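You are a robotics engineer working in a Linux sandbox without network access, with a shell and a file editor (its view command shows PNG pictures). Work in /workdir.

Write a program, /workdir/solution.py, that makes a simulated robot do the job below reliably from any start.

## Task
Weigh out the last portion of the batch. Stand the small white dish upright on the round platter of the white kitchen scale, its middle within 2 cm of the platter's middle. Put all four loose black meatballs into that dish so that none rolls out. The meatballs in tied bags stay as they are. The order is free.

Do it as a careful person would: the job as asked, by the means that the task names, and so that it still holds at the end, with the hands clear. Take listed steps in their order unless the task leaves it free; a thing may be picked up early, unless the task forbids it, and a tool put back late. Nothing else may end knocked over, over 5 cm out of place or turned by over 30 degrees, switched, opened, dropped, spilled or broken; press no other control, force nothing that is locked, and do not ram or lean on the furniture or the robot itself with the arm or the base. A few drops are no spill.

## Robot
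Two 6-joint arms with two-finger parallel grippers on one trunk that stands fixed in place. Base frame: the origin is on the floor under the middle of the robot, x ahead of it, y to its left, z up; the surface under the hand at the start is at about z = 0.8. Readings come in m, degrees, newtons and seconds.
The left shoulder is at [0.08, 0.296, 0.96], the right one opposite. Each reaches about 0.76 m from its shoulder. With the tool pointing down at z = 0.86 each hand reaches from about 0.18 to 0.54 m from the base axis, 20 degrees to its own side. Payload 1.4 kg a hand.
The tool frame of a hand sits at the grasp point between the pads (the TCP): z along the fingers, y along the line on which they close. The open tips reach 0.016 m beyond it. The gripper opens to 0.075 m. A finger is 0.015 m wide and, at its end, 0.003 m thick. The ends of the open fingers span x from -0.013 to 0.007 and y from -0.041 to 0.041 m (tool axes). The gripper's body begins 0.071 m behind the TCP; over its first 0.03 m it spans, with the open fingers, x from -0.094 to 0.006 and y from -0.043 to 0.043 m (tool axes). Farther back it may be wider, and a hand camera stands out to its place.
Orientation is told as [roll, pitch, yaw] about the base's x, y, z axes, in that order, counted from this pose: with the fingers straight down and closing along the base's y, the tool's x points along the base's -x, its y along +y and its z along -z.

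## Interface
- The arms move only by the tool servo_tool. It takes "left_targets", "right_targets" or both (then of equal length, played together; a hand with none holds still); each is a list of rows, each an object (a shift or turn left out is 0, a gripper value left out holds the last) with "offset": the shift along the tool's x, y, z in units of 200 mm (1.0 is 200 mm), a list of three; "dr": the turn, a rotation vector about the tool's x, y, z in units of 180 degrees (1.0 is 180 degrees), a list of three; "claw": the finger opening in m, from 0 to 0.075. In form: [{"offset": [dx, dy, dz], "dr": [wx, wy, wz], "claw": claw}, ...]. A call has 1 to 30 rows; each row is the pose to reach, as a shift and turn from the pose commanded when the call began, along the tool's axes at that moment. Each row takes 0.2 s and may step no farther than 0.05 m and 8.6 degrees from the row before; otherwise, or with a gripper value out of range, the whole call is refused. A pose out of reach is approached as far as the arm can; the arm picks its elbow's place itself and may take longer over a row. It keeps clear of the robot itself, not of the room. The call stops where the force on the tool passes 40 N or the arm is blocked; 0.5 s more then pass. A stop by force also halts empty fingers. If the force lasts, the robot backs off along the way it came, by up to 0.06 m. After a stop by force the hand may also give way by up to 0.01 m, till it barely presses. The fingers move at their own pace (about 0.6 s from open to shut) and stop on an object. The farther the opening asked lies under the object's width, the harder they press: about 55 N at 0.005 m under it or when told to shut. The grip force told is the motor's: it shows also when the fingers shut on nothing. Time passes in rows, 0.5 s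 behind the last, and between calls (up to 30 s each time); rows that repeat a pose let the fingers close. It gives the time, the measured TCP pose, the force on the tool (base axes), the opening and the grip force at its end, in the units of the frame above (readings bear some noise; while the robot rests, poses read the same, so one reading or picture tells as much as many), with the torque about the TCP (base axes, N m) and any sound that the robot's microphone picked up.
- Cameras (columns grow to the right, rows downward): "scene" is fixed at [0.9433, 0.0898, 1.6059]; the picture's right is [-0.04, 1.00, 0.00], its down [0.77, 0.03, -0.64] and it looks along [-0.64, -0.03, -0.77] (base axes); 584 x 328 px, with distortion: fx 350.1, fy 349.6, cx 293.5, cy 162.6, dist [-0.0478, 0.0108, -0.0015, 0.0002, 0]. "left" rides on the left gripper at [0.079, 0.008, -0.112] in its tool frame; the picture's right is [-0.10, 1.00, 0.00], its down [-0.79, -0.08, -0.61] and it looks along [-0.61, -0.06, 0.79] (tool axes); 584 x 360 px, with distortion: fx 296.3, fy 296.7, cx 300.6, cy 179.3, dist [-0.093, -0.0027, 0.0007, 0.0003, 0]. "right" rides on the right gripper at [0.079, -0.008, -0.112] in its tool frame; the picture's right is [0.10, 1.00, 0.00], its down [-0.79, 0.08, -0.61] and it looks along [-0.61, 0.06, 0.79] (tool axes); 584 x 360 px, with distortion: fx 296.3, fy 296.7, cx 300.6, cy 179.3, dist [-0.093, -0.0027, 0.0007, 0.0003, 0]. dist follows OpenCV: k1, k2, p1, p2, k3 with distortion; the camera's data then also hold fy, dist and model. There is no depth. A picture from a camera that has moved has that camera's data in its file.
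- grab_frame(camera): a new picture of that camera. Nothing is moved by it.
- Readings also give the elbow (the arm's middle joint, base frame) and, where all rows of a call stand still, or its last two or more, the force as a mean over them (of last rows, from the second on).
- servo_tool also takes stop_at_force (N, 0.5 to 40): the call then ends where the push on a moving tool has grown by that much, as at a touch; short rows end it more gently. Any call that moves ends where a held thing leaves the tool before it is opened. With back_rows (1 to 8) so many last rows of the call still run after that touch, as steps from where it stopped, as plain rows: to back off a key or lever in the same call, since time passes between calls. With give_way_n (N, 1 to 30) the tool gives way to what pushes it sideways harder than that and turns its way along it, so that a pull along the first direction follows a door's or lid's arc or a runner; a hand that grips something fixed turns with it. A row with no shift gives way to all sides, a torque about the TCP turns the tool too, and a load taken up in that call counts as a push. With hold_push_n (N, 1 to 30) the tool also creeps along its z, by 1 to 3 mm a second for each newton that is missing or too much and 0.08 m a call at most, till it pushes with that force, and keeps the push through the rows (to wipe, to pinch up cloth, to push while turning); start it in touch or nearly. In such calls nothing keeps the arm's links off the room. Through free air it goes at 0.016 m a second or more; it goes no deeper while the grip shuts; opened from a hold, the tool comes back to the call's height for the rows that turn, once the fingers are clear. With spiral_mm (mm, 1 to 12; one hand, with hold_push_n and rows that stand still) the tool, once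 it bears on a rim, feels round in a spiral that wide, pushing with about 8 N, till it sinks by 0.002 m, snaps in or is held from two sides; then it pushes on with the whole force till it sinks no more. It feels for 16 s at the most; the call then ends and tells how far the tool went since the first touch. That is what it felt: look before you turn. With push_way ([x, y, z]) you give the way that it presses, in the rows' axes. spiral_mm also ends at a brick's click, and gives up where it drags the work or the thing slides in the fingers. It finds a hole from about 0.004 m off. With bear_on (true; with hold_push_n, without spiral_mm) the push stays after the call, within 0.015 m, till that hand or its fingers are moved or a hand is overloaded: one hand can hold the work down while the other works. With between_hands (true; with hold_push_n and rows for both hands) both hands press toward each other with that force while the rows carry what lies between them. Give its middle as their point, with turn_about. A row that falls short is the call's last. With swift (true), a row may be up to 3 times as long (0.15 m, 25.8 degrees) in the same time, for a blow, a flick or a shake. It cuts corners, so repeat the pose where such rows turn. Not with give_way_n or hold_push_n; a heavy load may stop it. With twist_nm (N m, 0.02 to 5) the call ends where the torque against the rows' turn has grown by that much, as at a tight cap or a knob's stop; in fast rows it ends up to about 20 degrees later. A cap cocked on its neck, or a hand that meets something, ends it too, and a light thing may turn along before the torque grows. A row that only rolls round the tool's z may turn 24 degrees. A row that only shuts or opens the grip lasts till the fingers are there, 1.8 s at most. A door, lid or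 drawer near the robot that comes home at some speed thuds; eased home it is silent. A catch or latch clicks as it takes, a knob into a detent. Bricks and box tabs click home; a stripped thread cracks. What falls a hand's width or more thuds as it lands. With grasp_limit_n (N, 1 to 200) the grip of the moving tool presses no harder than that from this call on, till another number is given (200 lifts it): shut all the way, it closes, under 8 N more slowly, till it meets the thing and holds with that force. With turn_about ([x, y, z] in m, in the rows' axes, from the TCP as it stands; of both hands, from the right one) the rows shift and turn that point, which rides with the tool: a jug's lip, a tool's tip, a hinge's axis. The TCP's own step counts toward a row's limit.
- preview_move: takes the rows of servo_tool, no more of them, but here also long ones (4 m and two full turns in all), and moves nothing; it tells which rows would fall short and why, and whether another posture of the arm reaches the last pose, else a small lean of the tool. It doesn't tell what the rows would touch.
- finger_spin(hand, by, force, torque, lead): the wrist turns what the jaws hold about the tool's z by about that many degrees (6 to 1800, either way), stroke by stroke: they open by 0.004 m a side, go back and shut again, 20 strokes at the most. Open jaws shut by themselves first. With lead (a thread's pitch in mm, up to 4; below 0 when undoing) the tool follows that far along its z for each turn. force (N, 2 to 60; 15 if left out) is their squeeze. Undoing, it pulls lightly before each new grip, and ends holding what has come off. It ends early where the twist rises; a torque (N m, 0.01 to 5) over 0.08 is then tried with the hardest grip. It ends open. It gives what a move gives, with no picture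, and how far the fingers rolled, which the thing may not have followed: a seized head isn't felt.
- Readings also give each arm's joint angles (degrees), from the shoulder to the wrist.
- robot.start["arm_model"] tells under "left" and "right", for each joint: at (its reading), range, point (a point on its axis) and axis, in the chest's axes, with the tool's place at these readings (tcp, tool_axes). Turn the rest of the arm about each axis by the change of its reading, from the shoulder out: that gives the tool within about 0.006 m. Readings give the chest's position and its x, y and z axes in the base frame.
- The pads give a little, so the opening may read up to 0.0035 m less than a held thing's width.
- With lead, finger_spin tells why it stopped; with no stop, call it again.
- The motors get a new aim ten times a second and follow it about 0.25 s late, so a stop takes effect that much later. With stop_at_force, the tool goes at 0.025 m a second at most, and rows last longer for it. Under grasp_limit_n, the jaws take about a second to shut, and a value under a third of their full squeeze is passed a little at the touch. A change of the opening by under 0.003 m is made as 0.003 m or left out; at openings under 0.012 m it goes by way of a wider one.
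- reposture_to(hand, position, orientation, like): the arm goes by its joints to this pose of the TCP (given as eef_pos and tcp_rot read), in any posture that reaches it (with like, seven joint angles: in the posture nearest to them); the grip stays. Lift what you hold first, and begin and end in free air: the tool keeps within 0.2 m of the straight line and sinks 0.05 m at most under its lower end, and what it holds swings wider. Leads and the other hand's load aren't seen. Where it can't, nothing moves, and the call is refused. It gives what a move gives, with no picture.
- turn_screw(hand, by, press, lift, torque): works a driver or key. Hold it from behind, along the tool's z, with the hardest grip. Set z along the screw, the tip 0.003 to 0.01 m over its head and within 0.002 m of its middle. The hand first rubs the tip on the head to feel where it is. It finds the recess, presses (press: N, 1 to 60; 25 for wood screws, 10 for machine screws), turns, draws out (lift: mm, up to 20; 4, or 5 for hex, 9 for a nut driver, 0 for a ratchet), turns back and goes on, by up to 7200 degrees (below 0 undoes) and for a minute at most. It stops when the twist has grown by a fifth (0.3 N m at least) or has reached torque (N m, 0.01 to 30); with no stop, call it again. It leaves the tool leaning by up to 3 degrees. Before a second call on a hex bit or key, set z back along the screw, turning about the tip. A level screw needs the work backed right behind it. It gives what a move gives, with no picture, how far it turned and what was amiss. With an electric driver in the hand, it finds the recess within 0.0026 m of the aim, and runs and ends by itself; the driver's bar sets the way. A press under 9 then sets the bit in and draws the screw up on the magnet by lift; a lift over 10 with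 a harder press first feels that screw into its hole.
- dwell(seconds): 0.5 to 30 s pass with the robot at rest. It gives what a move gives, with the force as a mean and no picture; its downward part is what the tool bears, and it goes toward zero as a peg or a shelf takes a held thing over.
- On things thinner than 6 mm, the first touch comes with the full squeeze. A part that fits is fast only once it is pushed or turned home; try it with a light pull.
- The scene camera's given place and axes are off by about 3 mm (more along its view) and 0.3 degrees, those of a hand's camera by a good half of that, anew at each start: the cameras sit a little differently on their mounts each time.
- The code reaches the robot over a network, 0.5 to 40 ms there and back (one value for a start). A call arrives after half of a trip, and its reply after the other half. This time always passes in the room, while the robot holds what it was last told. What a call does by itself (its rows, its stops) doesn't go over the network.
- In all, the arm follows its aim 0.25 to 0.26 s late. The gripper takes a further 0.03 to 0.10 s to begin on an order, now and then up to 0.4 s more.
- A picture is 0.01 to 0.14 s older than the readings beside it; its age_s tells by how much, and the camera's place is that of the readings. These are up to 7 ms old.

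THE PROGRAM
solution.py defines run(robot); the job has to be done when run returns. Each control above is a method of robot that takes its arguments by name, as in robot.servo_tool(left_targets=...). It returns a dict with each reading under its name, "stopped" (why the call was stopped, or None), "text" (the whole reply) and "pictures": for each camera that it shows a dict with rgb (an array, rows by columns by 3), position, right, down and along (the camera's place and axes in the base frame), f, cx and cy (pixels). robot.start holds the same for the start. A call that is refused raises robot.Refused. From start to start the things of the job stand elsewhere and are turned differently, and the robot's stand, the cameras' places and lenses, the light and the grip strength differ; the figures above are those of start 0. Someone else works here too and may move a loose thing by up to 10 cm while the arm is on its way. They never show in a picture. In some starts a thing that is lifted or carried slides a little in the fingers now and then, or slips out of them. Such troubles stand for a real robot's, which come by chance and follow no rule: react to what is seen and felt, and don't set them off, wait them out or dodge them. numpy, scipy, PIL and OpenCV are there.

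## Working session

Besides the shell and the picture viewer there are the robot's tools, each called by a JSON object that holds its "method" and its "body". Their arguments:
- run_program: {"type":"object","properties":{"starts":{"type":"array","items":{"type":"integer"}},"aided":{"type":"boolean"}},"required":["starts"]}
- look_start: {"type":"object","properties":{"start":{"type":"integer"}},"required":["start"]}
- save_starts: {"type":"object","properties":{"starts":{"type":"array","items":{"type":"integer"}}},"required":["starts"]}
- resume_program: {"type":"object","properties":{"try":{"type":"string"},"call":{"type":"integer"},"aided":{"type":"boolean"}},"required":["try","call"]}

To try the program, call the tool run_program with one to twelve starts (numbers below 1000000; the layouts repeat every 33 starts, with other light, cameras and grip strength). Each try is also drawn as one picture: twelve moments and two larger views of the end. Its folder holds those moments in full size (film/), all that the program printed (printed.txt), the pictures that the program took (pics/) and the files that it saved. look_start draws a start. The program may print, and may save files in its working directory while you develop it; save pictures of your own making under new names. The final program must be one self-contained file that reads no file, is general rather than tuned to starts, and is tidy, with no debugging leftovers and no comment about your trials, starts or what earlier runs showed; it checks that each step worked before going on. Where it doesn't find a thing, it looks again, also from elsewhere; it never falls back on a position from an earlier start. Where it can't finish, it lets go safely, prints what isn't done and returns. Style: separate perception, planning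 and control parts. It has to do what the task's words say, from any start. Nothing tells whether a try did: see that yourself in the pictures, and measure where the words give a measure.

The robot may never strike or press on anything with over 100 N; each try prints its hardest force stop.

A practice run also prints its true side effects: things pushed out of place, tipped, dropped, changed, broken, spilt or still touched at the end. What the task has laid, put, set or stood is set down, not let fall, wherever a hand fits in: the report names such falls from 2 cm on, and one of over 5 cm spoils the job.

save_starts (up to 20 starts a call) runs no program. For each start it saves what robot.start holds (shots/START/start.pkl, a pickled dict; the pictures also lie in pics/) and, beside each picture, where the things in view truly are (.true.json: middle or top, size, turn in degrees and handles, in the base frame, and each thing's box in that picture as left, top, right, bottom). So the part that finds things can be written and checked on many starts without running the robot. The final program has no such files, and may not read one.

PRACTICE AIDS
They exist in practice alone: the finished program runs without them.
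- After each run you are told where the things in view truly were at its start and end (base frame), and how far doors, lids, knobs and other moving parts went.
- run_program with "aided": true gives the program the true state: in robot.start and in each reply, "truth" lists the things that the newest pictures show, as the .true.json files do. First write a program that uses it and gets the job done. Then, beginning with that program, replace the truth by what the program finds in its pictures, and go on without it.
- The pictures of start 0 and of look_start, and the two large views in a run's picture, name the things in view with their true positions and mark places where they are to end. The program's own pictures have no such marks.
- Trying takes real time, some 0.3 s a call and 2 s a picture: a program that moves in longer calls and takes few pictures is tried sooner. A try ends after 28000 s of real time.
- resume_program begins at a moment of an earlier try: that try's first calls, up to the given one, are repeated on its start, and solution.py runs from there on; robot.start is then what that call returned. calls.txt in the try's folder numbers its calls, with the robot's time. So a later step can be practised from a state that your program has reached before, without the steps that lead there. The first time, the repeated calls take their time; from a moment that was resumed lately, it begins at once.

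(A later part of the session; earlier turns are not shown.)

```bash
cd /workdir/dev && cat src/d_planning.py src/e_control.py
```

```text
# ====================================================================== planning

# A pose of the tool at a thing: the TCP's offset from the thing, the tool's axes, the way from there
# to where the approach begins, and the opening that the fingers have room for.
Grip = namedtuple('Grip', 'offset axes retreat opening')


class Setback(Exception):
    """A step can't be done or didn't work."""


class Slip(Setback):
    """The fingers have lost what they were to hold."""


class Obstacles:
    """The things that the hand and its load have to keep clear of."""

    def __init__(self, estimate, balls=(), without=()):
        self.poses = {name: estimate[name] for name in estimate.known - {'ball', *without}}
        self.balls = list(balls)

    def distance(self, points):
        """Signed distances of points from the things. A floor counts as a little farther than it is."""
        z = points[..., 2]
        gaps = [z - TABLE + 0.002, np.maximum(SIDE_LIMIT - points[..., 1], z - SIDE_HEIGHT)]
        if 'tray' in self.poses:
            local = to_local(self.poses['tray'], points)
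            inset = -box_distance(local, TRAY_BOX)
            gaps.append(self.from_section(inset, local[..., 2], TRAY_SECTION))
        if 'dish' in self.poses:
            local = to_local(self.poses['dish'], points)
            radius = np.linalg.norm(local[..., :2], axis=-1)
            gaps.append(self.from_section(radius, local[..., 2], DISH_SECTION) - DISH_WALL / 2)
        if 'scale' in self.poses:
            local = to_local(self.poses['scale'], points)
            gaps.append(np.maximum(box_distance(local - [SCALE_OFFSET, 0, 0], SCALE_BOX), local[..., 2] - PLATTER_HEIGHT))
        gaps += [np.linalg.norm(points - ball, axis=-1) - BALL_RADIUS + 0.002 for ball in self.balls]
        return np.min(gaps, 0)

    @staticmethod
    def from_section(across, z, section):
        beneath = z < np.interp(across, *section.T, left=-1, right=-1)
        return section_distance(across, z, section) * np.where(beneath, -1, 1)

    def room(self, tcps, axes, points):
        """The least distance of points in the tool frame from the things, for each tool pose."""
        return self.distance(points @ np.swapaxes(axes, 1, 2) + tcps[:, None]).min(1)


def combinations(*ranges):
    return [values.ravel() for values in np.meshgrid(*ranges, indexing='ij')]


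def angle_between(axes, other):
    return np.degrees(np.linalg.norm(rotvec_of(axes @ other.T), axis=-1))


def ball_points():
    return BALL_RADIUS * unit(np.array([way for way in itertools.product((-1.0, 0.0, 1.0), repeat=3) if any(way)]))


def dish_points():
    profile = [(0.022, 0.0), *(DISH_SECTION[1:] + [DISH_WALL / 2, 0])]
    return np.vstack([radius * ring(12) + z * UP for radius, z in profile])


def serving_spots(served):
    """Spots for the next ball in the dish's frame, and costs that grow as they leave less room for four in a ring."""
    spots = 0.02 * ring(24) + (DISH_FLOOR + BALL_RADIUS) * UP
    gaps = np.linalg.norm(spots[:, None] - served, axis=-1)
    misfits = [sum((np.roll(gaps[:, i], 6 * corner) for i, corner in enumerate(corners)), np.zeros(len(spots)))
               for corners in itertools.permutations((1, 2, 3), len(served))]
    lifts = np.sqrt(np.maximum((2 * BALL_RADIUS) ** 2 - gaps ** 2, 0)).max(1, initial=0)
    return spots, lifts, 300 * np.min(misfits, 0) + 300 * lifts


class Planner:
    """Plans from the arm's present joint angles, with the arm and the things as they are now estimated."""

    def __init__(self, kinematics, joints, obstacles):
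        self.kinematics, self.joints, self.obstacles = kinematics, joints, obstacles
        self.tcp, self.axes = kinematics.forward(joints)

    def choose(self, thing, offsets, axes, retreats, costs, opening, wanted=0.007, least=-0.002):
        """The cost and the best of these grips. What is lacking of the wanted room adds steeply to the costs."""
        costs = costs + 0.012 * angle_between(axes, self.axes)
        points, best = hand_points(opening), (np.inf, None)
        for batch in np.array_split(np.argsort(costs), len(costs) // 150 + 1):
            if costs[batch[0]] >= best[0]:
                break
            usable = np.ones(len(batch), bool)
            for share in (0, 1):
                q, reached = self.kinematics.inverse(thing + offsets[batch] + share * retreats[batch], axes[batch])
                usable &= reached & self.kinematics.at_ease(q)
            batch = batch[usable]
            if len(batch):
                room = np.min([self.obstacles.room(thing + offsets[batch] + share * retreats[batch], axes[batch], points)
                               for share in (0, 0.15, 0.35, 0.65)], 0)
                lacking = 1000 * np.maximum(wanted - room, 0)
                totals = np.where(room > least, costs[batch] + 0.7 * lacking + 0.3 * lacking ** 2, np.inf)
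                i = batch[totals.argmin()]
                best = min(best, (totals.min(), Grip(offsets[i], axes[i], retreats[i], opening)), key=lambda pair: pair[0])
        return best

    @staticmethod
    def best_of(choices, purpose):
        cost, grip = min(choices, key=lambda pair: pair[0])
        if np.isinf(cost):
            raise Setback(f'no room or reach to {purpose}')
        return grip

    def orientations(self, place, headings, pitches, leans):
        """Axes of the tool at a place, and a cost that grows as they depart from straight down."""
        heading, pitch, lean = combinations(headings, pitches, leans)
        costs = 0.005 * np.abs(heading) + 0.04 * np.abs(pitch) + 0.08 * np.abs(lean)
        return tool_axes(self.kinematics.heading(place) + heading, pitch, lean), costs

    def lookout(self, place, distance):
        """Joint angles at which the hand's camera has a clear view of a place."""
        axes, costs = self.orientations(place, (-30, 0, 30), range(0, 60, 4), (0,))
        offsets = -axes @ [0.15 * distance, 0, distance]
        grip = self.best_of([self.choose(place, offsets, axes, 0 * offsets, costs, FULLY_OPEN, 0.03, 0.02)], 'look')
        return self.joints_at(place + grip.offset, grip.axes)

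    def take_ball(self, ball):
        axes, costs = self.orientations(ball, range(-90, 91, 10), range(-15, 51, 3), (-12, -6, 0, 6, 12))
        retreats = -axes[..., 2] * (0.062 / -axes[:, 2, 2])[:, None]
        options = [(BALL_GRIP, 0.044, 0.0), (BALL_GRIP, 0.038, 1.5), (BALL_GRIP + [0.002, 0, 0.001], 0.038, 2.5)]
        return self.best_of([self.choose(ball, -axes @ point, axes, retreats, costs + extra, opening)
                             for point, opening, extra in options], 'take a meatball')

    def serve_ball(self, dish, served, held, width):
        """Where and how to let go of a ball that is held at this point of the tool: far spots first, and low."""
        spots, lifts, crowding = serving_spots(served)
        crowding -= 100 * spots @ self.bearing(dish[:3])[0]
        axes, costs = self.orientations(dish[:3], range(-90, 91, 15), range(0, 51, 6), (-24, -12, 0, 12, 24))
        which, drop, way = combinations(np.argsort(crowding)[:8], (0.006, 0.009, 0.012, 0.015), range(len(axes)))
        drop = np.maximum(drop, lifts[which] + 0.001)
        centres = to_base(dish, spots[which]) + drop[:, None] * UP
        retreats = 0.045 * unit(UP - 1.5 * axes[way, :, 2])
        choice = self.choose(dish[:3], centres - dish[:3] - axes[way] @ held, axes[way], retreats,
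                             0.6 * costs[way] + crowding[which] + 450 * drop, width + 0.008, 0.0055)
        return self.best_of([choice], 'set the meatball into the dish')

    def take_dish(self, dish, goal):
        """A pinch on the rim, with the fingers along the wall, that also lets the dish be set down at the goal."""
        azimuth, spin = combinations(range(0, 360, 5), (-90, 90))
        around = turn_about(2, azimuth)
        axes = around @ turn_about(1, RIM_SLOPE) @ turn_about(2, spin) @ DOWN_POSE
        offsets = around @ RIM_POINT - axes @ RIM_GRIP
        outward = turn(-10 * self.bearing(goal)[1])
        q, reached = self.kinematics.inverse(goal + offsets @ outward.T, outward @ axes)
        reached &= self.kinematics.at_ease(q)
        costs = np.array([0.0 if reached[spin == way].any() else 20.0 for way in spin])
        tilt = axes_of(np.append(dish[:5], 0))
        axes, offsets = tilt @ axes, offsets @ tilt.T
        costs += 0.02 * np.abs(self.kinematics.inverse(dish[:3] + offsets, axes)[0][:, 5])
        retreats = -0.06 * axes[..., 2]
        return self.best_of([self.choose(dish[:3], offsets, axes, retreats, costs + extra, opening, 0.005, -0.005)
                             for opening, extra in ((0.028, 0.0), (0.02, 1.5), (0.014, 4.0))], 'take the dish')

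    def set_dish(self, goal, dish):
        """The tool's pose that stands the held dish, now at this pose, on the goal, as level as the reach allows."""
        outward, sideways = self.bearing(goal)
        yaw, tilt, short = combinations(range(0, 360, 6), (0, 3, 6, 9, 12), (0.0, 0.004, 0.008))
        level = turn(-tilt[:, None] * sideways) @ turn_about(2, yaw) @ axes_of(dish).T
        feet = DISH_SECTION[1, 0] * np.sin(np.radians(tilt))[:, None] * UP - short[:, None] * outward
        axes, offsets = level @ self.axes, feet + level @ (self.tcp - dish[:3])
        retreats = np.tile(0.025 * UP - 0.012 * outward, (len(axes), 1))
        return self.best_of([self.choose(goal, offsets, axes, retreats, 0.7 * tilt + 700 * short, 0.02, 0.004)],
                            'set the dish down')

    def bearing(self, place):
        """The level directions away from the shoulder, and to the left of that, at a place."""
        return turn_about(2, self.kinematics.heading(place)).T[:2]

    def joints_at(self, tcp, axes):
        q, reached = self.kinematics.inverse(tcp, axes)
        if not np.all(reached):
            raise Setback('a pose is out of reach')
        return q

    def line(self, tcp, swing=0.0):
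        """A joint path that takes the tool along a straight line while the fingers swing outward."""
        shares = np.linspace(0, 1, 7)[1:, None]
        sideways = self.bearing(self.tcp)[1]
        return self.joints_at(self.tcp + shares * (tcp - self.tcp), turn(-swing * shares * sideways) @ self.axes)

    def rise(self, height):
        """A joint path straight up, along which the fingers swing outward as far as the reach calls for."""
        for swing in range(0, 30, 2):
            try:
                return self.line(self.tcp + height * UP, swing)
            except Setback:
                continue
        return np.array([self.joints - height / 0.008 * SHOULDER])

    def transit(self, goal, points):
        """A joint path to the goal, arched by the shoulder no more than it takes to clear the things."""
        shares = np.linspace(0, 1, 21)[:, None]
        paths = [self.joints + shares * (goal - self.joints) - arch * np.sin(np.pi * shares) ** 0.6 * SHOULDER
                 for arch in (0, 2, 4, 6, 9, 12, 16, 22)]
        for path in paths:
            room = self.obstacles.room(*self.kinematics.forward(path), points)
            if np.all(room >= np.minimum(0.018, np.interp(shares[:, 0], (0, 1), room[[0, -1]])) - 0.002):
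                return path[1:]
        raise Setback('no clear path')

# ======================================================================= control

class Arm:
    """Moves an arm along joint paths.

    A joint trails its command by its play, so the command leads the aim by that much; at a reversal
    the lead changes over gradually. What the joints still miss their aim by is learned as a bias,
    which holds through short moves.
    """

    PLAY = np.array([0.18, 0.78, 0.27, 0.35, 0.25, 0.27])
    LEAD_RATE = np.array([4.0, 2.0, 1.5, 1.5, 4.0, 4.0])
    BIAS_GAIN = 0.65

    def __init__(self, robot, hand):
        self.robot, self.hand = robot, hand
        self.kinematics = Kinematics(robot.start, hand)
        self.read(robot.start)
        self.start_afresh()

    def start_afresh(self):
        self.aim, self.lead, self.bias = self.joints, np.zeros(6), np.zeros(6)

    def read(self, reply):
        self.joints = np.array(reply[f'{self.hand}_joint angles'])[self.kinematics.used]
        self.opening = reply[f'{self.hand}_opening']

    def send(self, rows, **options):
        try:
            reply = self.robot.servo_tool(**{f'{self.hand}_targets': rows}, **options)
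        except self.robot.Refused as refusal:
            raise Setback(f'a move was refused ({refusal})') from refusal
        self.read(reply)
        if reply['stopped'] or 'out of reach' in reply['text']:
            self.start_afresh()
            raise (Slip if 'left the tool' in reply['text'] else Setback)(reply['stopped'] or 'a row was out of reach')
        return reply

    def rows_along(self, commands, step):
        """Commands at even steps along these, the first and the last included."""
        tcps, axes = self.kinematics.forward(commands)
        turned = np.degrees(np.linalg.norm(rotvec_of(axes[1:] @ np.swapaxes(axes[:-1], 1, 2)), axis=1))
        lengths = np.maximum(np.linalg.norm(np.diff(tcps, axis=0), axis=1) / step, turned / 5.5)
        marks = np.append(0, np.cumsum(lengths + 1e-6))
        times = np.append(np.linspace(0, marks[-1], int(marks[-1]) + 2), marks[-1])
        return np.stack([np.interp(times, marks, column) for column in commands.T], -1)

    def follow(self, path, step, blocked=False):
        """Go along a joint path in rows no longer than step. A miss that came from being blocked fades out."""
        kept = np.clip(1.5 - np.abs(path - self.joints).max(1, keepdims=True) / 16, 0, 1)
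        if blocked:
            kept *= np.linspace(0.8, 0, len(path))[:, None]
        biases = kept * (self.bias + self.BIAS_GAIN * (self.aim - self.bias - self.joints))
        commands = [self.aim + self.lead]
        for aim, share in itertools.product(path + biases, (0.25, 1.0)):
            change = share * (aim - self.aim)
            self.aim, self.lead = self.aim + change, np.clip(self.lead + self.LEAD_RATE * change, -self.PLAY, self.PLAY)
            commands.append(self.aim + self.lead)
        self.bias = biases[-1]
        rows = self.rows_along(np.array(commands), step)
        for first in range(0, len(rows) - 1, 30):
            tcps, axes = self.kinematics.forward(rows[first:first + 31])
            self.send([{'offset': (shift / 0.2).tolist(), 'dr': (twist / np.pi).tolist()}
                       for shift, twist in zip((tcps[1:] - tcps[0]) @ axes[0], rotvec_of(axes[0].T @ axes[1:]))])
        if np.linalg.norm(np.subtract(*self.kinematics.forward(np.array([path[-1], self.joints]))[0])) > 0.025:
            raise Setback('the hand did not arrive')

    def set_fingers(self, opening, force=None):
        self.send([{'claw': float(opening)}] * 2, **({'grasp_limit_n': force} if force else {}))
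```

```bash
cd /workdir/dev && cat src/f_job.py
```

```text
# =========================================================================== job

# A thing in the fingers: its points, its origin and its upright in the tool frame, and where it was taken.
Load = namedtuple('Load', 'name points origin upright home')


class Job:
    """Looks, does the next step, checks it, and repeats."""

    STEP_LIMIT = 20
    DISH_FORCE, BALL_FORCE = 30, 5

    def __init__(self, robot):
        self.arm, self.other_arm = Arm(robot, 'left'), Arm(robot, 'right')
        self.eyes = Eyes(robot, self.arm, self.other_arm)
        self.load = None
        self.loose, self.served = [], NO_POINTS
        self.delivered = self.setbacks = 0

    @property
    def estimate(self):
        return self.eyes.estimate

    def planner(self, without=()):
        balls = [*self.loose, *to_base(self.estimate['dish'], self.served)]
        if self.holds('dish'):
            balls, without = self.loose, ['dish']
        return Planner(self.estimate.arm(), self.arm.joints, Obstacles(self.estimate, balls, without))

    def tool(self):
        return self.estimate.arm().forward(self.arm.joints)

    def holds(self, name):
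        return self.load is not None and self.load.name == name

    # ---- moves

    def travel(self, goal):
        points = np.vstack([hand_points(self.arm.opening), self.load.points if self.load else NO_POINTS])
        self.arm.follow(self.planner().transit(goal, points), 0.016 if self.load else 0.028)

    def hover(self, thing, grip):
        self.travel(self.planner().joints_at(thing + grip.offset + grip.retreat, grip.axes))

    def slide(self, thing, grip, share):
        """Go along the grip's approach till that share of it is left."""
        self.arm.follow(self.planner().line(thing + grip.offset + share * grip.retreat), 0.008)

    def land(self, thing, grip):
        """Go to the end of the grip's approach without pushing on against anything; give what is still missing."""
        for share in (0.009 / np.linalg.norm(grip.retreat), 0, 0):
            self.slide(thing, grip, share)
            miss = np.linalg.norm(thing + grip.offset + share * grip.retreat - self.tool()[0])
            if miss > 0.008 or (share == 0 and miss < 0.003):
                break
        return np.linalg.norm(thing + grip.offset - self.tool()[0])

    def rise(self, height, blocked=False):
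        self.arm.follow(self.planner().rise(height), 0.01, blocked)

    def open_to(self, opening):
        if abs(opening - self.arm.opening) > 0.003:
            self.arm.set_fingers(opening)

    def park_other_arm(self):
        planner = Planner(self.other_arm.kinematics, self.other_arm.joints, Obstacles(self.estimate))
        lifted = planner.rise(max(PARKING[2] - planner.tcp[2], 0.01))
        self.other_arm.follow(np.array([*lifted, planner.joints_at(PARKING, tool_axes(-25, 0))]), 0.03)

    # ---- looking

    def lookouts(self):
        yield np.array([0.36, 0.15, TABLE]), 0.22
        for name, along, distance in (('dish', 0, 0.1), ('tray', -0.09, 0.15)):
            if name in self.estimate.known:
                yield to_base(self.estimate[name], np.array([along, 0, 0.02])), distance
        for x, y in ((0.45, -0.08), (0.3, 0.34), (0.3, 0.0), (0.5, 0.3)):
            yield np.array([x, y, TABLE]), 0.22

    def survey(self):
        """Look from one place after another till the things are found, and a loose ball if one is left."""
        self.estimate.known.discard('ball')
        counted = False
        for place, distance in self.lookouts():
            self.travel(self.planner().lookout(place, distance))
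            self.open_to(FULLY_OPEN)
            sights = [self.eyes.look(camera, search=True) for camera in ('scene', 'left')]
            if not self.estimate.known >= {'scale', 'tray', 'dish'}:
                continue
            self.loose = self.eyes.balls(sights, 'tray')
            if not counted:
                self.served, counted = self.eyes.balls_in_dish(sights[0], BALL_COUNT - len(self.loose)), True
            if not self.loose and min(len(self.served), self.delivered) < BALL_COUNT:
                self.loose = self.eyes.balls(sights, 'elsewhere')
                if not self.loose:
                    continue
            return
        if not counted:
            raise Setback('the scale, the tray or the dish is not to be seen')

    def confirm(self, name):
        """Look again, and give up the step if the thing is in sight and isn't where it was."""
        missed = False
        for camera in ('left', 'scene'):
            sight = self.eyes.look(camera, hidden=self.load.points if self.holds('ball') else NO_POINTS)
            if name in sight.seen:
                return
            missed |= name in sight.missed
        if missed:
            raise Setback(f'the {name} is not where it was')

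    def platter(self):
        return to_base(self.estimate['scale'], PLATTER_HEIGHT * UP)

    def dish_is_placed(self, slack):
        offset = self.estimate['dish'][:3] - self.platter()
        return np.linalg.norm(offset[:2]) < slack and abs(offset[2]) < 0.01

    # ---- taking a thing

    def reach_for(self, name, plan):
        """Bring the open fingers round a thing, and look at it twice on the way."""
        grip = plan()
        self.open_to(grip.opening)
        self.hover(self.estimate[name][:3], grip)
        self.confirm(name)
        grip = plan()
        self.open_to(grip.opening)
        self.hover(self.estimate[name][:3], grip)
        self.slide(self.estimate[name][:3], grip, 0.42)
        self.confirm(name)
        if self.land(self.estimate[name][:3], grip) > 0.006:
            raise Setback(f'something is in the way of the fingers at the {name}')
        return grip

    def note_load(self, name, points, home):
        """Note how a thing with these points of its own lies in the fingers."""
        (tcp, axes), pose = self.tool(), self.estimate[name]
        self.load = Load(name, (to_base(pose, points) - tcp) @ axes, (pose[:3] - tcp) @ axes, axes_of(pose)[:, 2] @ axes, home)

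    def load_origin(self):
        tcp, axes = self.tool()
        return tcp + axes @ self.load.origin

    def let_go(self, opening):
        self.load = None
        self.arm.set_fingers(opening)

    # ---- the dish

    def take_dish(self):
        grip = self.reach_for('dish', lambda: self.planner(['dish']).take_dish(self.estimate['dish'], self.platter()))
        self.arm.set_fingers(0, self.DISH_FORCE)
        if self.arm.opening > 0.0065:
            self.arm.set_fingers(0.018)
            self.slide(self.estimate['dish'][:3], grip, 0.06)
            self.arm.set_fingers(0, self.DISH_FORCE)
        self.note_load('dish', dish_points(), self.estimate['dish'][:3])
        self.rise(0.025)
        self.measure_dish_in_hand()

    def measure_dish_in_hand(self):
        tilt = np.cross(UP, self.tool()[1] @ self.load.upright)
        tilt = unit(tilt) * np.degrees(np.arcsin(np.linalg.norm(tilt)))
        self.estimate.place('dish', np.array([*self.load_origin(), *tilt[:2], 0]), Estimate.IN_HAND)
        sight = self.eyes.look('left')
        if 'dish' not in sight.seen:
            raise Setback('the dish is not seen in the fingers')
        self.note_load('dish', dish_points(), self.load.home)

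    def stand_dish(self, goal):
        """Stand the held dish on the goal, which is asked for anew after each look."""
        self.hover(goal(), self.planner().set_dish(goal(), self.estimate['dish']))
        self.measure_dish_in_hand()
        grip = self.planner().set_dish(goal(), self.estimate['dish'])
        self.hover(goal(), grip)
        self.slide(goal(), grip, 0.4)
        if self.land(goal(), grip) > 0.012:
            raise Setback('something is in the way of the dish')
        self.estimate.place('dish', standing(*self.load_origin()[:2], goal()[2]))
        self.let_go(grip.opening)
        self.slide(goal(), grip._replace(retreat=-0.045 * grip.axes[:, 2]), 1)

    # ---- the balls

    def take_ball(self):
        self.estimate.place('ball', standing(*self.loose.pop(self.setbacks % len(self.loose))))
        self.reach_for('ball', lambda: self.planner().take_ball(self.estimate['ball'][:3]))
        self.arm.set_fingers(0, self.BALL_FORCE)
        self.estimate.known.discard('ball')
        self.note_load('ball', ball_points(), self.estimate['ball'][:3])
        self.load = self.load._replace(origin=self.load.origin * [1, 0, 1])
        self.check_ball_in_hand()
        self.rise(0.055)
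        self.check_ball_in_hand()

    def check_ball_in_hand(self):
        if not 0.014 < self.arm.opening < 0.033:
            raise Slip('no meatball is in the fingers')

    def serve_ball(self):
        grip = self.planner().serve_ball(self.estimate['dish'], self.served[:3], self.load.origin, self.arm.opening)
        self.hover(self.estimate['dish'][:3], grip._replace(retreat=1.3 * grip.retreat))
        for share in (0.5, None):
            self.check_ball_in_hand()
            self.confirm('dish')
            if share:
                self.slide(self.estimate['dish'][:3], grip, share)
        self.land(self.estimate['dish'][:3], grip)
        self.check_ball_in_hand()
        centre = to_local(self.estimate['dish'], self.load_origin())
        if np.linalg.norm(centre[:2]) > DISH_RADIUS - BALL_RADIUS or centre[2] > DISH_HEIGHT + 1.5 * BALL_RADIUS:
            raise Setback('the meatball does not get into the dish')
        self.let_go(grip.opening)
        self.delivered += 1
        self.slide(self.estimate['dish'][:3], grip, 1)

    # ---- setbacks

    def put_back(self):
        """Set the load down where it was taken."""
        home = self.load.home
        if self.holds('dish'):
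            self.stand_dish(lambda: home)
            return
        grip = self.planner().take_ball(home + 0.002 * UP)
        self.hover(home, grip)
        self.slide(home, grip, 0.4)
        self.land(home + 0.002 * UP, grip)
        self.let_go(grip.opening)

    def lower_load(self):
        """Let go of the load as low as it gets where it is."""
        for _ in range(3):
            planner = self.planner()
            points = np.vstack([hand_points(self.arm.opening), self.load.points])
            room = planner.obstacles.room(planner.tcp[None], planner.axes[None], points)[0]
            self.arm.follow(planner.line(planner.tcp - max(room - 0.002, 0) * UP), 0.008)
        self.let_go(self.arm.opening + 0.012)

    def withdraw(self):
        """Take the hand up into free air."""
        if not self.load:
            self.open_to(max(self.arm.opening, 0.02))
        self.rise(np.clip(TABLE + 0.1 - self.tool()[0][2], 0.01, 0.02 if self.holds('dish') else 0.1), blocked=True)

    def attempt(self, step):
        """Do a step, and tell whether it worked."""
        try:
            step()
            return True
        except Setback as setback:
            print(f'Setback: {setback}.')
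            if isinstance(setback, Slip):
                self.load = None
            return False

    def recover(self):
        self.setbacks += 1
        self.attempt(self.withdraw)
        if self.load:
            for step in (self.put_back, self.lower_load, lambda: self.let_go(self.arm.opening + 0.012)):
                if self.load:
                    self.attempt(step)
            self.attempt(self.withdraw)

    # ---- the whole

    def move_dish(self):
        self.take_dish()
        self.stand_dish(self.platter)

    def move_ball(self):
        self.take_ball()
        self.serve_ball()

    def next_step(self):
        if not self.dish_is_placed(0.016 if len(self.served) else 0.011):
            return self.move_dish
        return self.move_ball if self.loose else None

    def report(self):
        undone = []
        if not (self.estimate.known >= {'scale', 'dish'} and self.dish_is_placed(0.02)):
            undone.append("the dish is not seen in the middle of the scale's platter")
        if self.loose or len(self.served) < BALL_COUNT:
            undone.append(f'only {len(self.served)} of the {BALL_COUNT} meatballs are seen in the dish')
        print(f"Not done: {'; '.join(undone)}." if undone else 'Done: the dish stands on the platter with all the meatballs.')

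    def run(self):
        self.attempt(self.park_other_arm)
        for steps_left in range(self.STEP_LIMIT, -1, -1):
            if self.attempt(self.survey):
                step = self.next_step()
                if step is None or not steps_left:
                    break
                if self.attempt(step):
                    continue
            self.recover()
        self.report()


def run(robot):
    Job(robot).run()
```

```bash
cd /workdir/dev && cat src/b_perception.py
```

```text
# ==================================================================== perception

# Edge points of a thing in its own frame. Seen from the camera along a tangent, the right side is
# the darker one where the sign is 1, the lighter one where it is -1, and either where it is 0.
Outline = namedtuple('Outline', 'points tangents signs')


def join(*outlines):
    return Outline(*(np.concatenate(part) for part in zip(*outlines)))


def ring(count):
    angles = (np.arange(count) + 0.5) * 2 * np.pi / count
    return np.stack([np.cos(angles), np.sin(angles), np.zeros(count)], -1)


def circle_outline(radius, z, sign, count):
    return Outline(radius * ring(count) + z * UP, np.cross(UP, ring(count)), np.full(count, sign))


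def line_outline(start, end, sign, count):
    tangent = unit(np.subtract(end, start))
    return Outline(np.linspace(start, end, count), np.tile(tangent, (count, 1)), np.full(count, sign))


def box_outline(box, z, sign, spacing):
    a, b, radius = box[0] - box[2], box[1] - box[2], box[2]
    corners = circle_outline(radius, z, sign, 4 * round(np.pi * radius / 2 / spacing))
    corners.points[:, :2] += np.sign(corners.points[:, :2]) * [a, b]
    sides = [line_outline((s * a, s * box[1], z), (-s * a, s * box[1], z), sign, round(2 * a / spacing))
             for s in (-1, 1)]
    ends = [line_outline((s * box[0], -s * b, z), (s * box[0], s * b, z), sign, round(2 * b / spacing))
            for s in (-1, 1)]
    return join(corners, *sides, *ends)


def key_strip_outline(z=0.0286):
    return join(line_outline((-0.129, -0.07, z), (-0.129, 0.066, z), 1, 36),
                line_outline((-0.1025, -0.07, z), (-0.1025, 0.066, z), -1, 36),
                line_outline((-0.124, 0.003, z), (-0.107, 0.003, z), 1, 8),
                line_outline((-0.124, 0.064, z), (-0.107, 0.064, z), -1, 6),
                line_outline((-0.124, -0.0735, z), (-0.107, -0.0735, z), -1, 8))


def fingertip_outline():
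    """The edges of the open fingers as the hand's camera sees them, in the tool frame."""
    corners = np.array([(0.0065, 0.044, -0.012), (0.0065, 0.04, 0.0145), (0.004, 0.0378, 0.0155),
                        (-0.0065, 0.0375, 0.014), (-0.026, 0.0375, -0.012)])
    return join(*(line_outline(a * (1, side, 1), b * (1, side, 1), -side, count)
                  for side in (1, -1) for a, b, count in zip(corners[:-1], corners[1:], (12, 3, 8, 8))))


OUTLINES = {
    'tray': join(box_outline(TRAY_BOX, 0.046, 1, 0.011), box_outline(TRAY_BOX, 0.046, 0, 0.016),
                 box_outline(TRAY_OPENING, TRAY_HEIGHT, -1, 0.011)),
    'scale': join(circle_outline(PLATTER_RADIUS, PLATTER_HEIGHT, 1, 50), key_strip_outline()),
    'dish': circle_outline(DISH_RADIUS - DISH_WALL / 2, DISH_HEIGHT, 0, 60),
    'ball': circle_outline(BALL_RADIUS, 0.0, -1, 32),
    'fingers': fingertip_outline(),
}
ROUGHNESS = {'tray': 0.0005, 'scale': 0.0005, 'dish': 0.001, 'ball': 0.0012, 'fingers': 0.0002}
RIMS = {'tray': (TRAY_OPENING, 0.013, TRAY_HEIGHT), 'dish': ((DISH_RADIUS - DISH_WALL,) * 3, DISH_WALL, DISH_HEIGHT)}


class View:
    """One picture with its camera. A hand's picture has the arm's joint readings and is placed in the tool frame."""

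    def __init__(self, picture, joints=None):
        self.joints = joints
        self.position = np.array(picture['position'], float)
        self.axes = Rotation.from_matrix(np.array([picture[k] for k in ('right', 'down', 'along')]).T).as_matrix()
        self.focal = np.array([picture['f'], picture.get('fy', picture['f'])])
        self.centre = np.array([picture['cx'], picture['cy']])
        self.dist = np.array(picture.get('dist', np.zeros(5)), float)
        self.light = np.log(picture['rgb'].astype(np.float32).mean(2) + 15)
        self.free = np.zeros(self.light.shape, np.uint8)
        self.free[2:-2, 2:-2] = 1

    def placed(self, position, axes):
        view = copy.copy(self)
        view.position, view.axes = position, axes
        return view

    def project(self, points):
        local = (points - self.position) @ self.axes
        depth = np.maximum(local[..., 2], 1e-4)
        x, y = local[..., 0] / depth, local[..., 1] / depth
        r2 = np.minimum(x * x + y * y, 2.5)
        k1, k2, p1, p2, k3 = self.dist
        gain = 1 + r2 * (k1 + r2 * (k2 + r2 * k3))
        return np.stack([x * gain + 2 * p1 * x * y + p2 * (r2 + 2 * x * x),
                         y * gain + p1 * (r2 + 2 * y * y) + 2 * p2 * x * y], -1) * self.focal + self.centre

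    def scale(self, points):
        """Pixels per metre at these points."""
        return self.focal[0] / np.linalg.norm(points - self.position, axis=-1)

    def facing(self, points):
        """Axes at these points whose z points at the camera."""
        z = unit(self.position - points)
        x = unit(np.cross(z, self.axes[:, 1]))
        return np.stack([x, np.cross(z, x), z], -1)

    def sees(self, points):
        """Whether points fall within the picture and clear of the robot."""
        return sample(self.free, self.project(points), cv2.INTER_NEAREST) > 0

    def cover(self, points, margin):
        """Leave out the part of the picture that a convex body takes up."""
        points = points[(points - self.position) @ self.axes[:, 2] > 0.01]
        if len(points):
            hull = cv2.convexHull(np.clip(self.project(points), -4000, 4000).round().astype(np.int32))
            cv2.fillConvexPoly(self.free, hull, 0)
            cv2.polylines(self.free, [hull], True, 0, 2 * margin)

    def gradient(self, blur):
        smooth = cv2.GaussianBlur(self.light, (0, 0), blur)
        return np.dstack([cv2.Sobel(smooth, -1, 1, 0), cv2.Sobel(smooth, -1, 0, 1)]) * (blur / 8)

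    def flat_slopes(self, grid, faint):
        """Slopes of brightness over a level grid, as complex numbers whose size saturates above faint."""
        flat = cv2.GaussianBlur(sample(self.light, self.project(grid)), (0, 0), 0.8)
        slope = (cv2.Sobel(flat, -1, 0, 1) + 1j * cv2.Sobel(flat, -1, 1, 0)) / 8 * self.sees(grid)
        return (slope / (np.abs(slope) + faint)).astype(np.complex64)


def sample(image, pixels, interpolation=cv2.INTER_LINEAR):
    flat = np.clip(pixels, -9999, 9999).astype(np.float32).reshape(-1, 2)
    padded = np.resize(flat, (len(flat) // 1024 + 1, 1024, 2))
    values = cv2.remap(image, padded, None, interpolation)
    return values.reshape(-1, *image.shape[2:])[:len(flat)].reshape(pixels.shape[:-1] + image.shape[2:])


GRID_STEP = 0.002


def ground_grid(z, area=WORK_AREA):
    x, y = np.meshgrid(np.arange(*area[0], GRID_STEP), np.arange(*area[1], GRID_STEP), indexing='ij')
    return np.stack([x, y, np.full_like(x, z)], -1)


def best_place(grid, scores, foot, yaw=0.0):
    x, y, _ = grid[np.unravel_index(scores.argmax(), scores.shape)]
    return scores.max(), standing(x, y, foot, yaw)


def search_outline(view, name, yaws):
    """The score and the pose of the best fit of an outline anywhere on the table."""
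    points, tangents, signs = OUTLINES[name]
    grid = ground_grid(TABLE)
    size = [cv2.getOptimalDFTSize(n + int(np.linalg.norm(points, axis=1).max() / GRID_STEP)) for n in grid.shape[:2]]
    layers = []
    for z, signed in set(zip(points[:, 2], signs != 0)):
        slopes = view.flat_slopes(grid + z * UP, 0.04)
        field = slopes if signed else slopes ** 2 / (np.abs(slopes) + 1e-6)
        layers.append(((points[:, 2] == z) & ((signs != 0) == signed), fft.fft2(field, size)))
    found = []
    for yaw in yaws:
        rot = turn_about(2, yaw).T
        cells = np.round(points @ rot / GRID_STEP).astype(int)[:, :2]
        lefts = tangents @ rot @ [1j, -1, 0]
        weights = np.where(signs == 0, lefts ** 2, signs * lefts) / len(signs)
        total = 0
        for members, spectrum in layers:
            kernel = np.zeros(size, np.complex64)
            np.add.at(kernel, tuple(cells[members].T), weights[members])
            total = total + spectrum * np.conj(fft.fft2(kernel))
        found.append(best_place(grid, fft.ifft2(total).real[:grid.shape[0], :grid.shape[1]], TABLE, yaw))
    return max(found, key=lambda pair: pair[0])


def search_dish(view, foot, allowed):
    """The score and the pose of the ring of the dish's size whose weaker half is clearest."""
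    grid = ground_grid(foot + DISH_HEIGHT)
    slopes = view.flat_slopes(grid, 0.004)
    votes = []
    for x, y, _ in ring(24):
        across = slopes * np.complex64(x - 1j * y)
        radial = np.abs(across.real) - np.abs(across.imag)
        radii = (DISH_RADIUS + np.array([-0.004, -0.002, 0, 0.002])) / GRID_STEP
        votes.append(np.max([np.roll(radial, (-round(r * x), -round(r * y)), (0, 1)) for r in radii], 0))
    return best_place(grid, np.sort(votes, 0)[:12].mean(0) * allowed(grid), foot)


def edge_strength(slope, signs):
    return np.where(signs == 0, np.abs(slope), -slope * signs)


def nearest_edges(gradient, pixels, normals, signs, reach):
    """How far along its normal the strongest edge within reach lies from each pixel, and how clear it is."""
    offsets = reach[:, None] * np.linspace(-1, 1, 33)
    slopes = sample(gradient, pixels[:, None] + offsets[..., None] * normals[:, None], cv2.INTER_CUBIC)
    strength = edge_strength((slopes * normals[:, None]).sum(-1), signs[:, None])
    best = strength.argmax(1)
    clear = np.tanh(np.maximum(strength.max(1) - 0.005, 0) / 0.02) * (best % 32 > 0)
    return offsets[np.arange(len(best)), best], clear


def align_edges(view, pixels, normals, signs, motions):
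    """The mix of the possible motions of these pixels that lays them best on edges, by random search."""
    random = np.random.default_rng(0)
    _, sizes, ways = np.linalg.svd(np.einsum('nik,ni->nk', motions, normals), full_matrices=False)
    ways = ways[sizes > np.sqrt(len(pixels)) * 0.6]
    motions = (motions @ ways.T).reshape(len(pixels) * 2, len(ways))
    mean, spread = np.zeros(len(ways)), np.eye(len(ways))
    for _ in range(14 if len(ways) else 0):
        mixes = random.multivariate_normal(mean, spread, 1200)
        moves = (mixes @ motions.T).reshape(len(mixes), -1, 2)
        blur = np.clip(0.4 * (moves * normals).sum(-1).std(0).mean(), 1.0, 6.0)
        slopes = sample(view.gradient(blur) * view.free[..., None], pixels + moves)
        strength = np.tanh(edge_strength((slopes * normals).sum(-1), signs) / 0.1) * np.where(signs == 0, 0.7, 1)
        best = mixes[np.argsort((mixes ** 2).sum(1) * 0.7 - strength.sum(1))[:60]]
        mean, spread = best.mean(0), np.atleast_2d(np.cov(best.T)) * 1.3
    return mean @ ways


def spread_of(shift, turned):
    return np.concatenate([np.broadcast_to(shift, 3), np.broadcast_to(turned, 3)])


class Estimate:
    """A Kalman filter over the errors of the arm and the cameras, and over the poses of the things."""

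    ERRORS = {'joints': np.array([0.7, 1.0, 0.8, 3.5, 1.8, 1.8]), 'arm': spread_of(0.004, 0.4),
              'mount': spread_of((0.0015, 0.0015, 0.002), 0.2), 'scene': spread_of((0.003, 0.003, 0.006), 0.3)}
    DRIFT = {'arm': spread_of(0.0016, 0.4), 'scene': spread_of(0.0002, 0.0),
             'dish': spread_of((0.0015, 0.0015, 0.0), 0.0)}
    FRESH = {'tray': spread_of((0.008, 0.008, 0.0005), (0.1, 0.1, 2.5)),
             'scale': spread_of((0.008, 0.008, 0.0005), (0.1, 0.1, 2.5)),
             'dish': spread_of((0.005, 0.005, 0.0007), (0.5, 0.5, 0.0)),
             'ball': spread_of((0.003, 0.003, 0.001), 0.0)}
    IN_HAND = spread_of(0.005, (8.0, 8.0, 0.0))
    ROWS = {name: i for i, name in enumerate([*ERRORS, *FRESH])}

    def __init__(self, kinematics):
        self.kinematics = kinematics
        self.state = np.zeros((len(self.ROWS), 6))
        self.cov = np.diag(np.concatenate([*self.ERRORS.values(), *self.FRESH.values()]) ** 2)
        self.known = set()

    def __getitem__(self, name):
        return self.state[self.ROWS[name]].copy()

    def place(self, name, pose, spread=None):
        """Start anew with a thing at about this pose."""
        block = slice(6 * self.ROWS[name], 6 * self.ROWS[name] + 6)
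        self.state[self.ROWS[name]] = pose
        self.cov[block, :] = self.cov[:, block] = 0
        self.cov[block, block] = np.diag((self.FRESH[name] if spread is None else spread) ** 2)
        self.known.add(name)

    def loosen(self, name, spread):
        block = slice(6 * self.ROWS[name], 6 * self.ROWS[name] + 6)
        self.cov[block, block] += np.diag(spread ** 2)

    def moved(self, step):
        other = copy.copy(self)
        other.state = self.state + step.reshape(-1, 6)
        return other

    def arm(self):
        """The kinematics that tell where the tool truly is."""
        return self.kinematics.corrected(self['joints'], self['arm'][:3], self['arm'][3:])

    def camera(self, view):
        """The view with its camera where it truly is."""
        error = self['scene' if view.joints is None else 'mount']
        position, axes = view.position + view.axes @ error[:3], view.axes @ turn(error[3:])
        if view.joints is not None:
            tcp, tool = self.arm().forward(view.joints)
            position, axes = tcp + tool @ position, tool @ axes
        return view.placed(position, axes)

    def in_sight(self, camera, points):
        """Whether the camera sees these points past the robot and past the rims of the tray and the dish."""
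        visible = camera.sees(points)
        for name in self.known & set(RIMS):
            opening, width, height = RIMS[name]
            local, eye = to_local(self[name], points), to_local(self[name], camera.position)
            at_rim = local + (eye - local) * ((height - local[..., 2:]) / (eye[2] - local[..., 2:]))
            gap = box_distance(at_rim, opening)
            visible &= (local[..., 2] > height - 0.004) | np.where(box_distance(local, opening) < 0, gap < 0, gap > width)
        return visible

    def edges(self, view, names):
        """The camera, and the points and tangents of these things' outlines in the base frame."""
        camera, points, tangents = self.camera(view), [], []
        for name in names:
            if name == 'fingers':
                origin, axes = self.arm().forward(view.joints)
            else:
                origin = self[name][:3]
                axes = camera.facing(origin) if name == 'ball' else axes_of(self[name])
            points.append(OUTLINES[name].points @ axes.T + origin)
            tangents.append(OUTLINES[name].tangents @ axes.T)
        return camera, np.vstack(points), np.vstack(tangents)

    def linearised(self, view, names, root):
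        """The outlines' pixels, their normals, how root's columns move them, their visibility and their scale."""
        camera, points, tangents = self.edges(view, names)
        pixels = camera.project(points)
        normals = unit(camera.project(points + 1e-4 * tangents) - pixels)[:, ::-1] * [-1, 1]
        shifted = [self.moved(0.01 * column).edges(view, names) for column in root.T]
        motions = np.stack([(other.project(moved) - pixels) / 0.01 for other, moved, _ in shifted], -1)
        return pixels, normals, motions, self.in_sight(camera, points), camera.scale(points)

    def fitted(self, view, names):
        """The estimate after this picture, and for each thing in sight the share of its outline that fits."""
        owners = np.concatenate([np.full(len(OUTLINES[name].signs), i) for i, name in enumerate(names)])
        signs = np.concatenate([OUTLINES[name].signs for name in names])
        roughness = np.array([ROUGHNESS[name] for name in names])[owners]
        sizes = np.sqrt(np.diag(self.cov)) + 1e-12
        values, vectors = np.linalg.eigh(self.cov / np.outer(sizes, sizes))
        root = sizes[:, None] * vectors[:, values > 1e-9] * np.sqrt(values[values > 1e-9])
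        count = root.shape[1]
        pixels, normals, motions, visible, _ = self.linearised(view, names, root)
        if not visible.any():
            return self, {}
        mix = np.zeros(count + len(names))
        mix[:count] = align_edges(view, pixels[visible], normals[visible], signs[visible], motions[visible])
        pixels, normals, motions, visible, scale = self.moved(root @ mix[:count]).linearised(view, names, root)
        noise = np.hypot(0.5, roughness * scale)
        swelling = np.eye(len(names))[owners] * noise[:, None] * 0.7
        rows = np.hstack([np.einsum('nik,ni->nk', motions, normals), swelling])
        gradient, origin = view.gradient(0.9), mix.copy()
        for slack in (3.0, 2.0, 1.0, 1.0):
            shift = rows @ (mix - origin)
            offsets, clear = nearest_edges(gradient, pixels + shift[:, None] * normals, normals, signs, slack + 2 * noise)
            target = offsets + rows @ mix
            for _ in range(3):
                misfit = (target - rows @ mix) / noise
                weights = 0.3 * visible * clear / (1 + misfit ** 2) / noise ** 2
                information = np.eye(len(mix)) + rows.T @ (rows * weights[:, None])
                mix = np.linalg.solve(information, rows.T @ (weights * target))
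        result = self.moved(root @ mix[:count])
        result.cov = root @ np.linalg.inv(information)[:count, :count] @ root.T
        fits = clear * (np.abs(misfit) < 1.5)
        return result, {name: fits[visible & (owners == i)].mean() for i, name in enumerate(names)
                        if visible[owners == i].mean() > 0.3}
```

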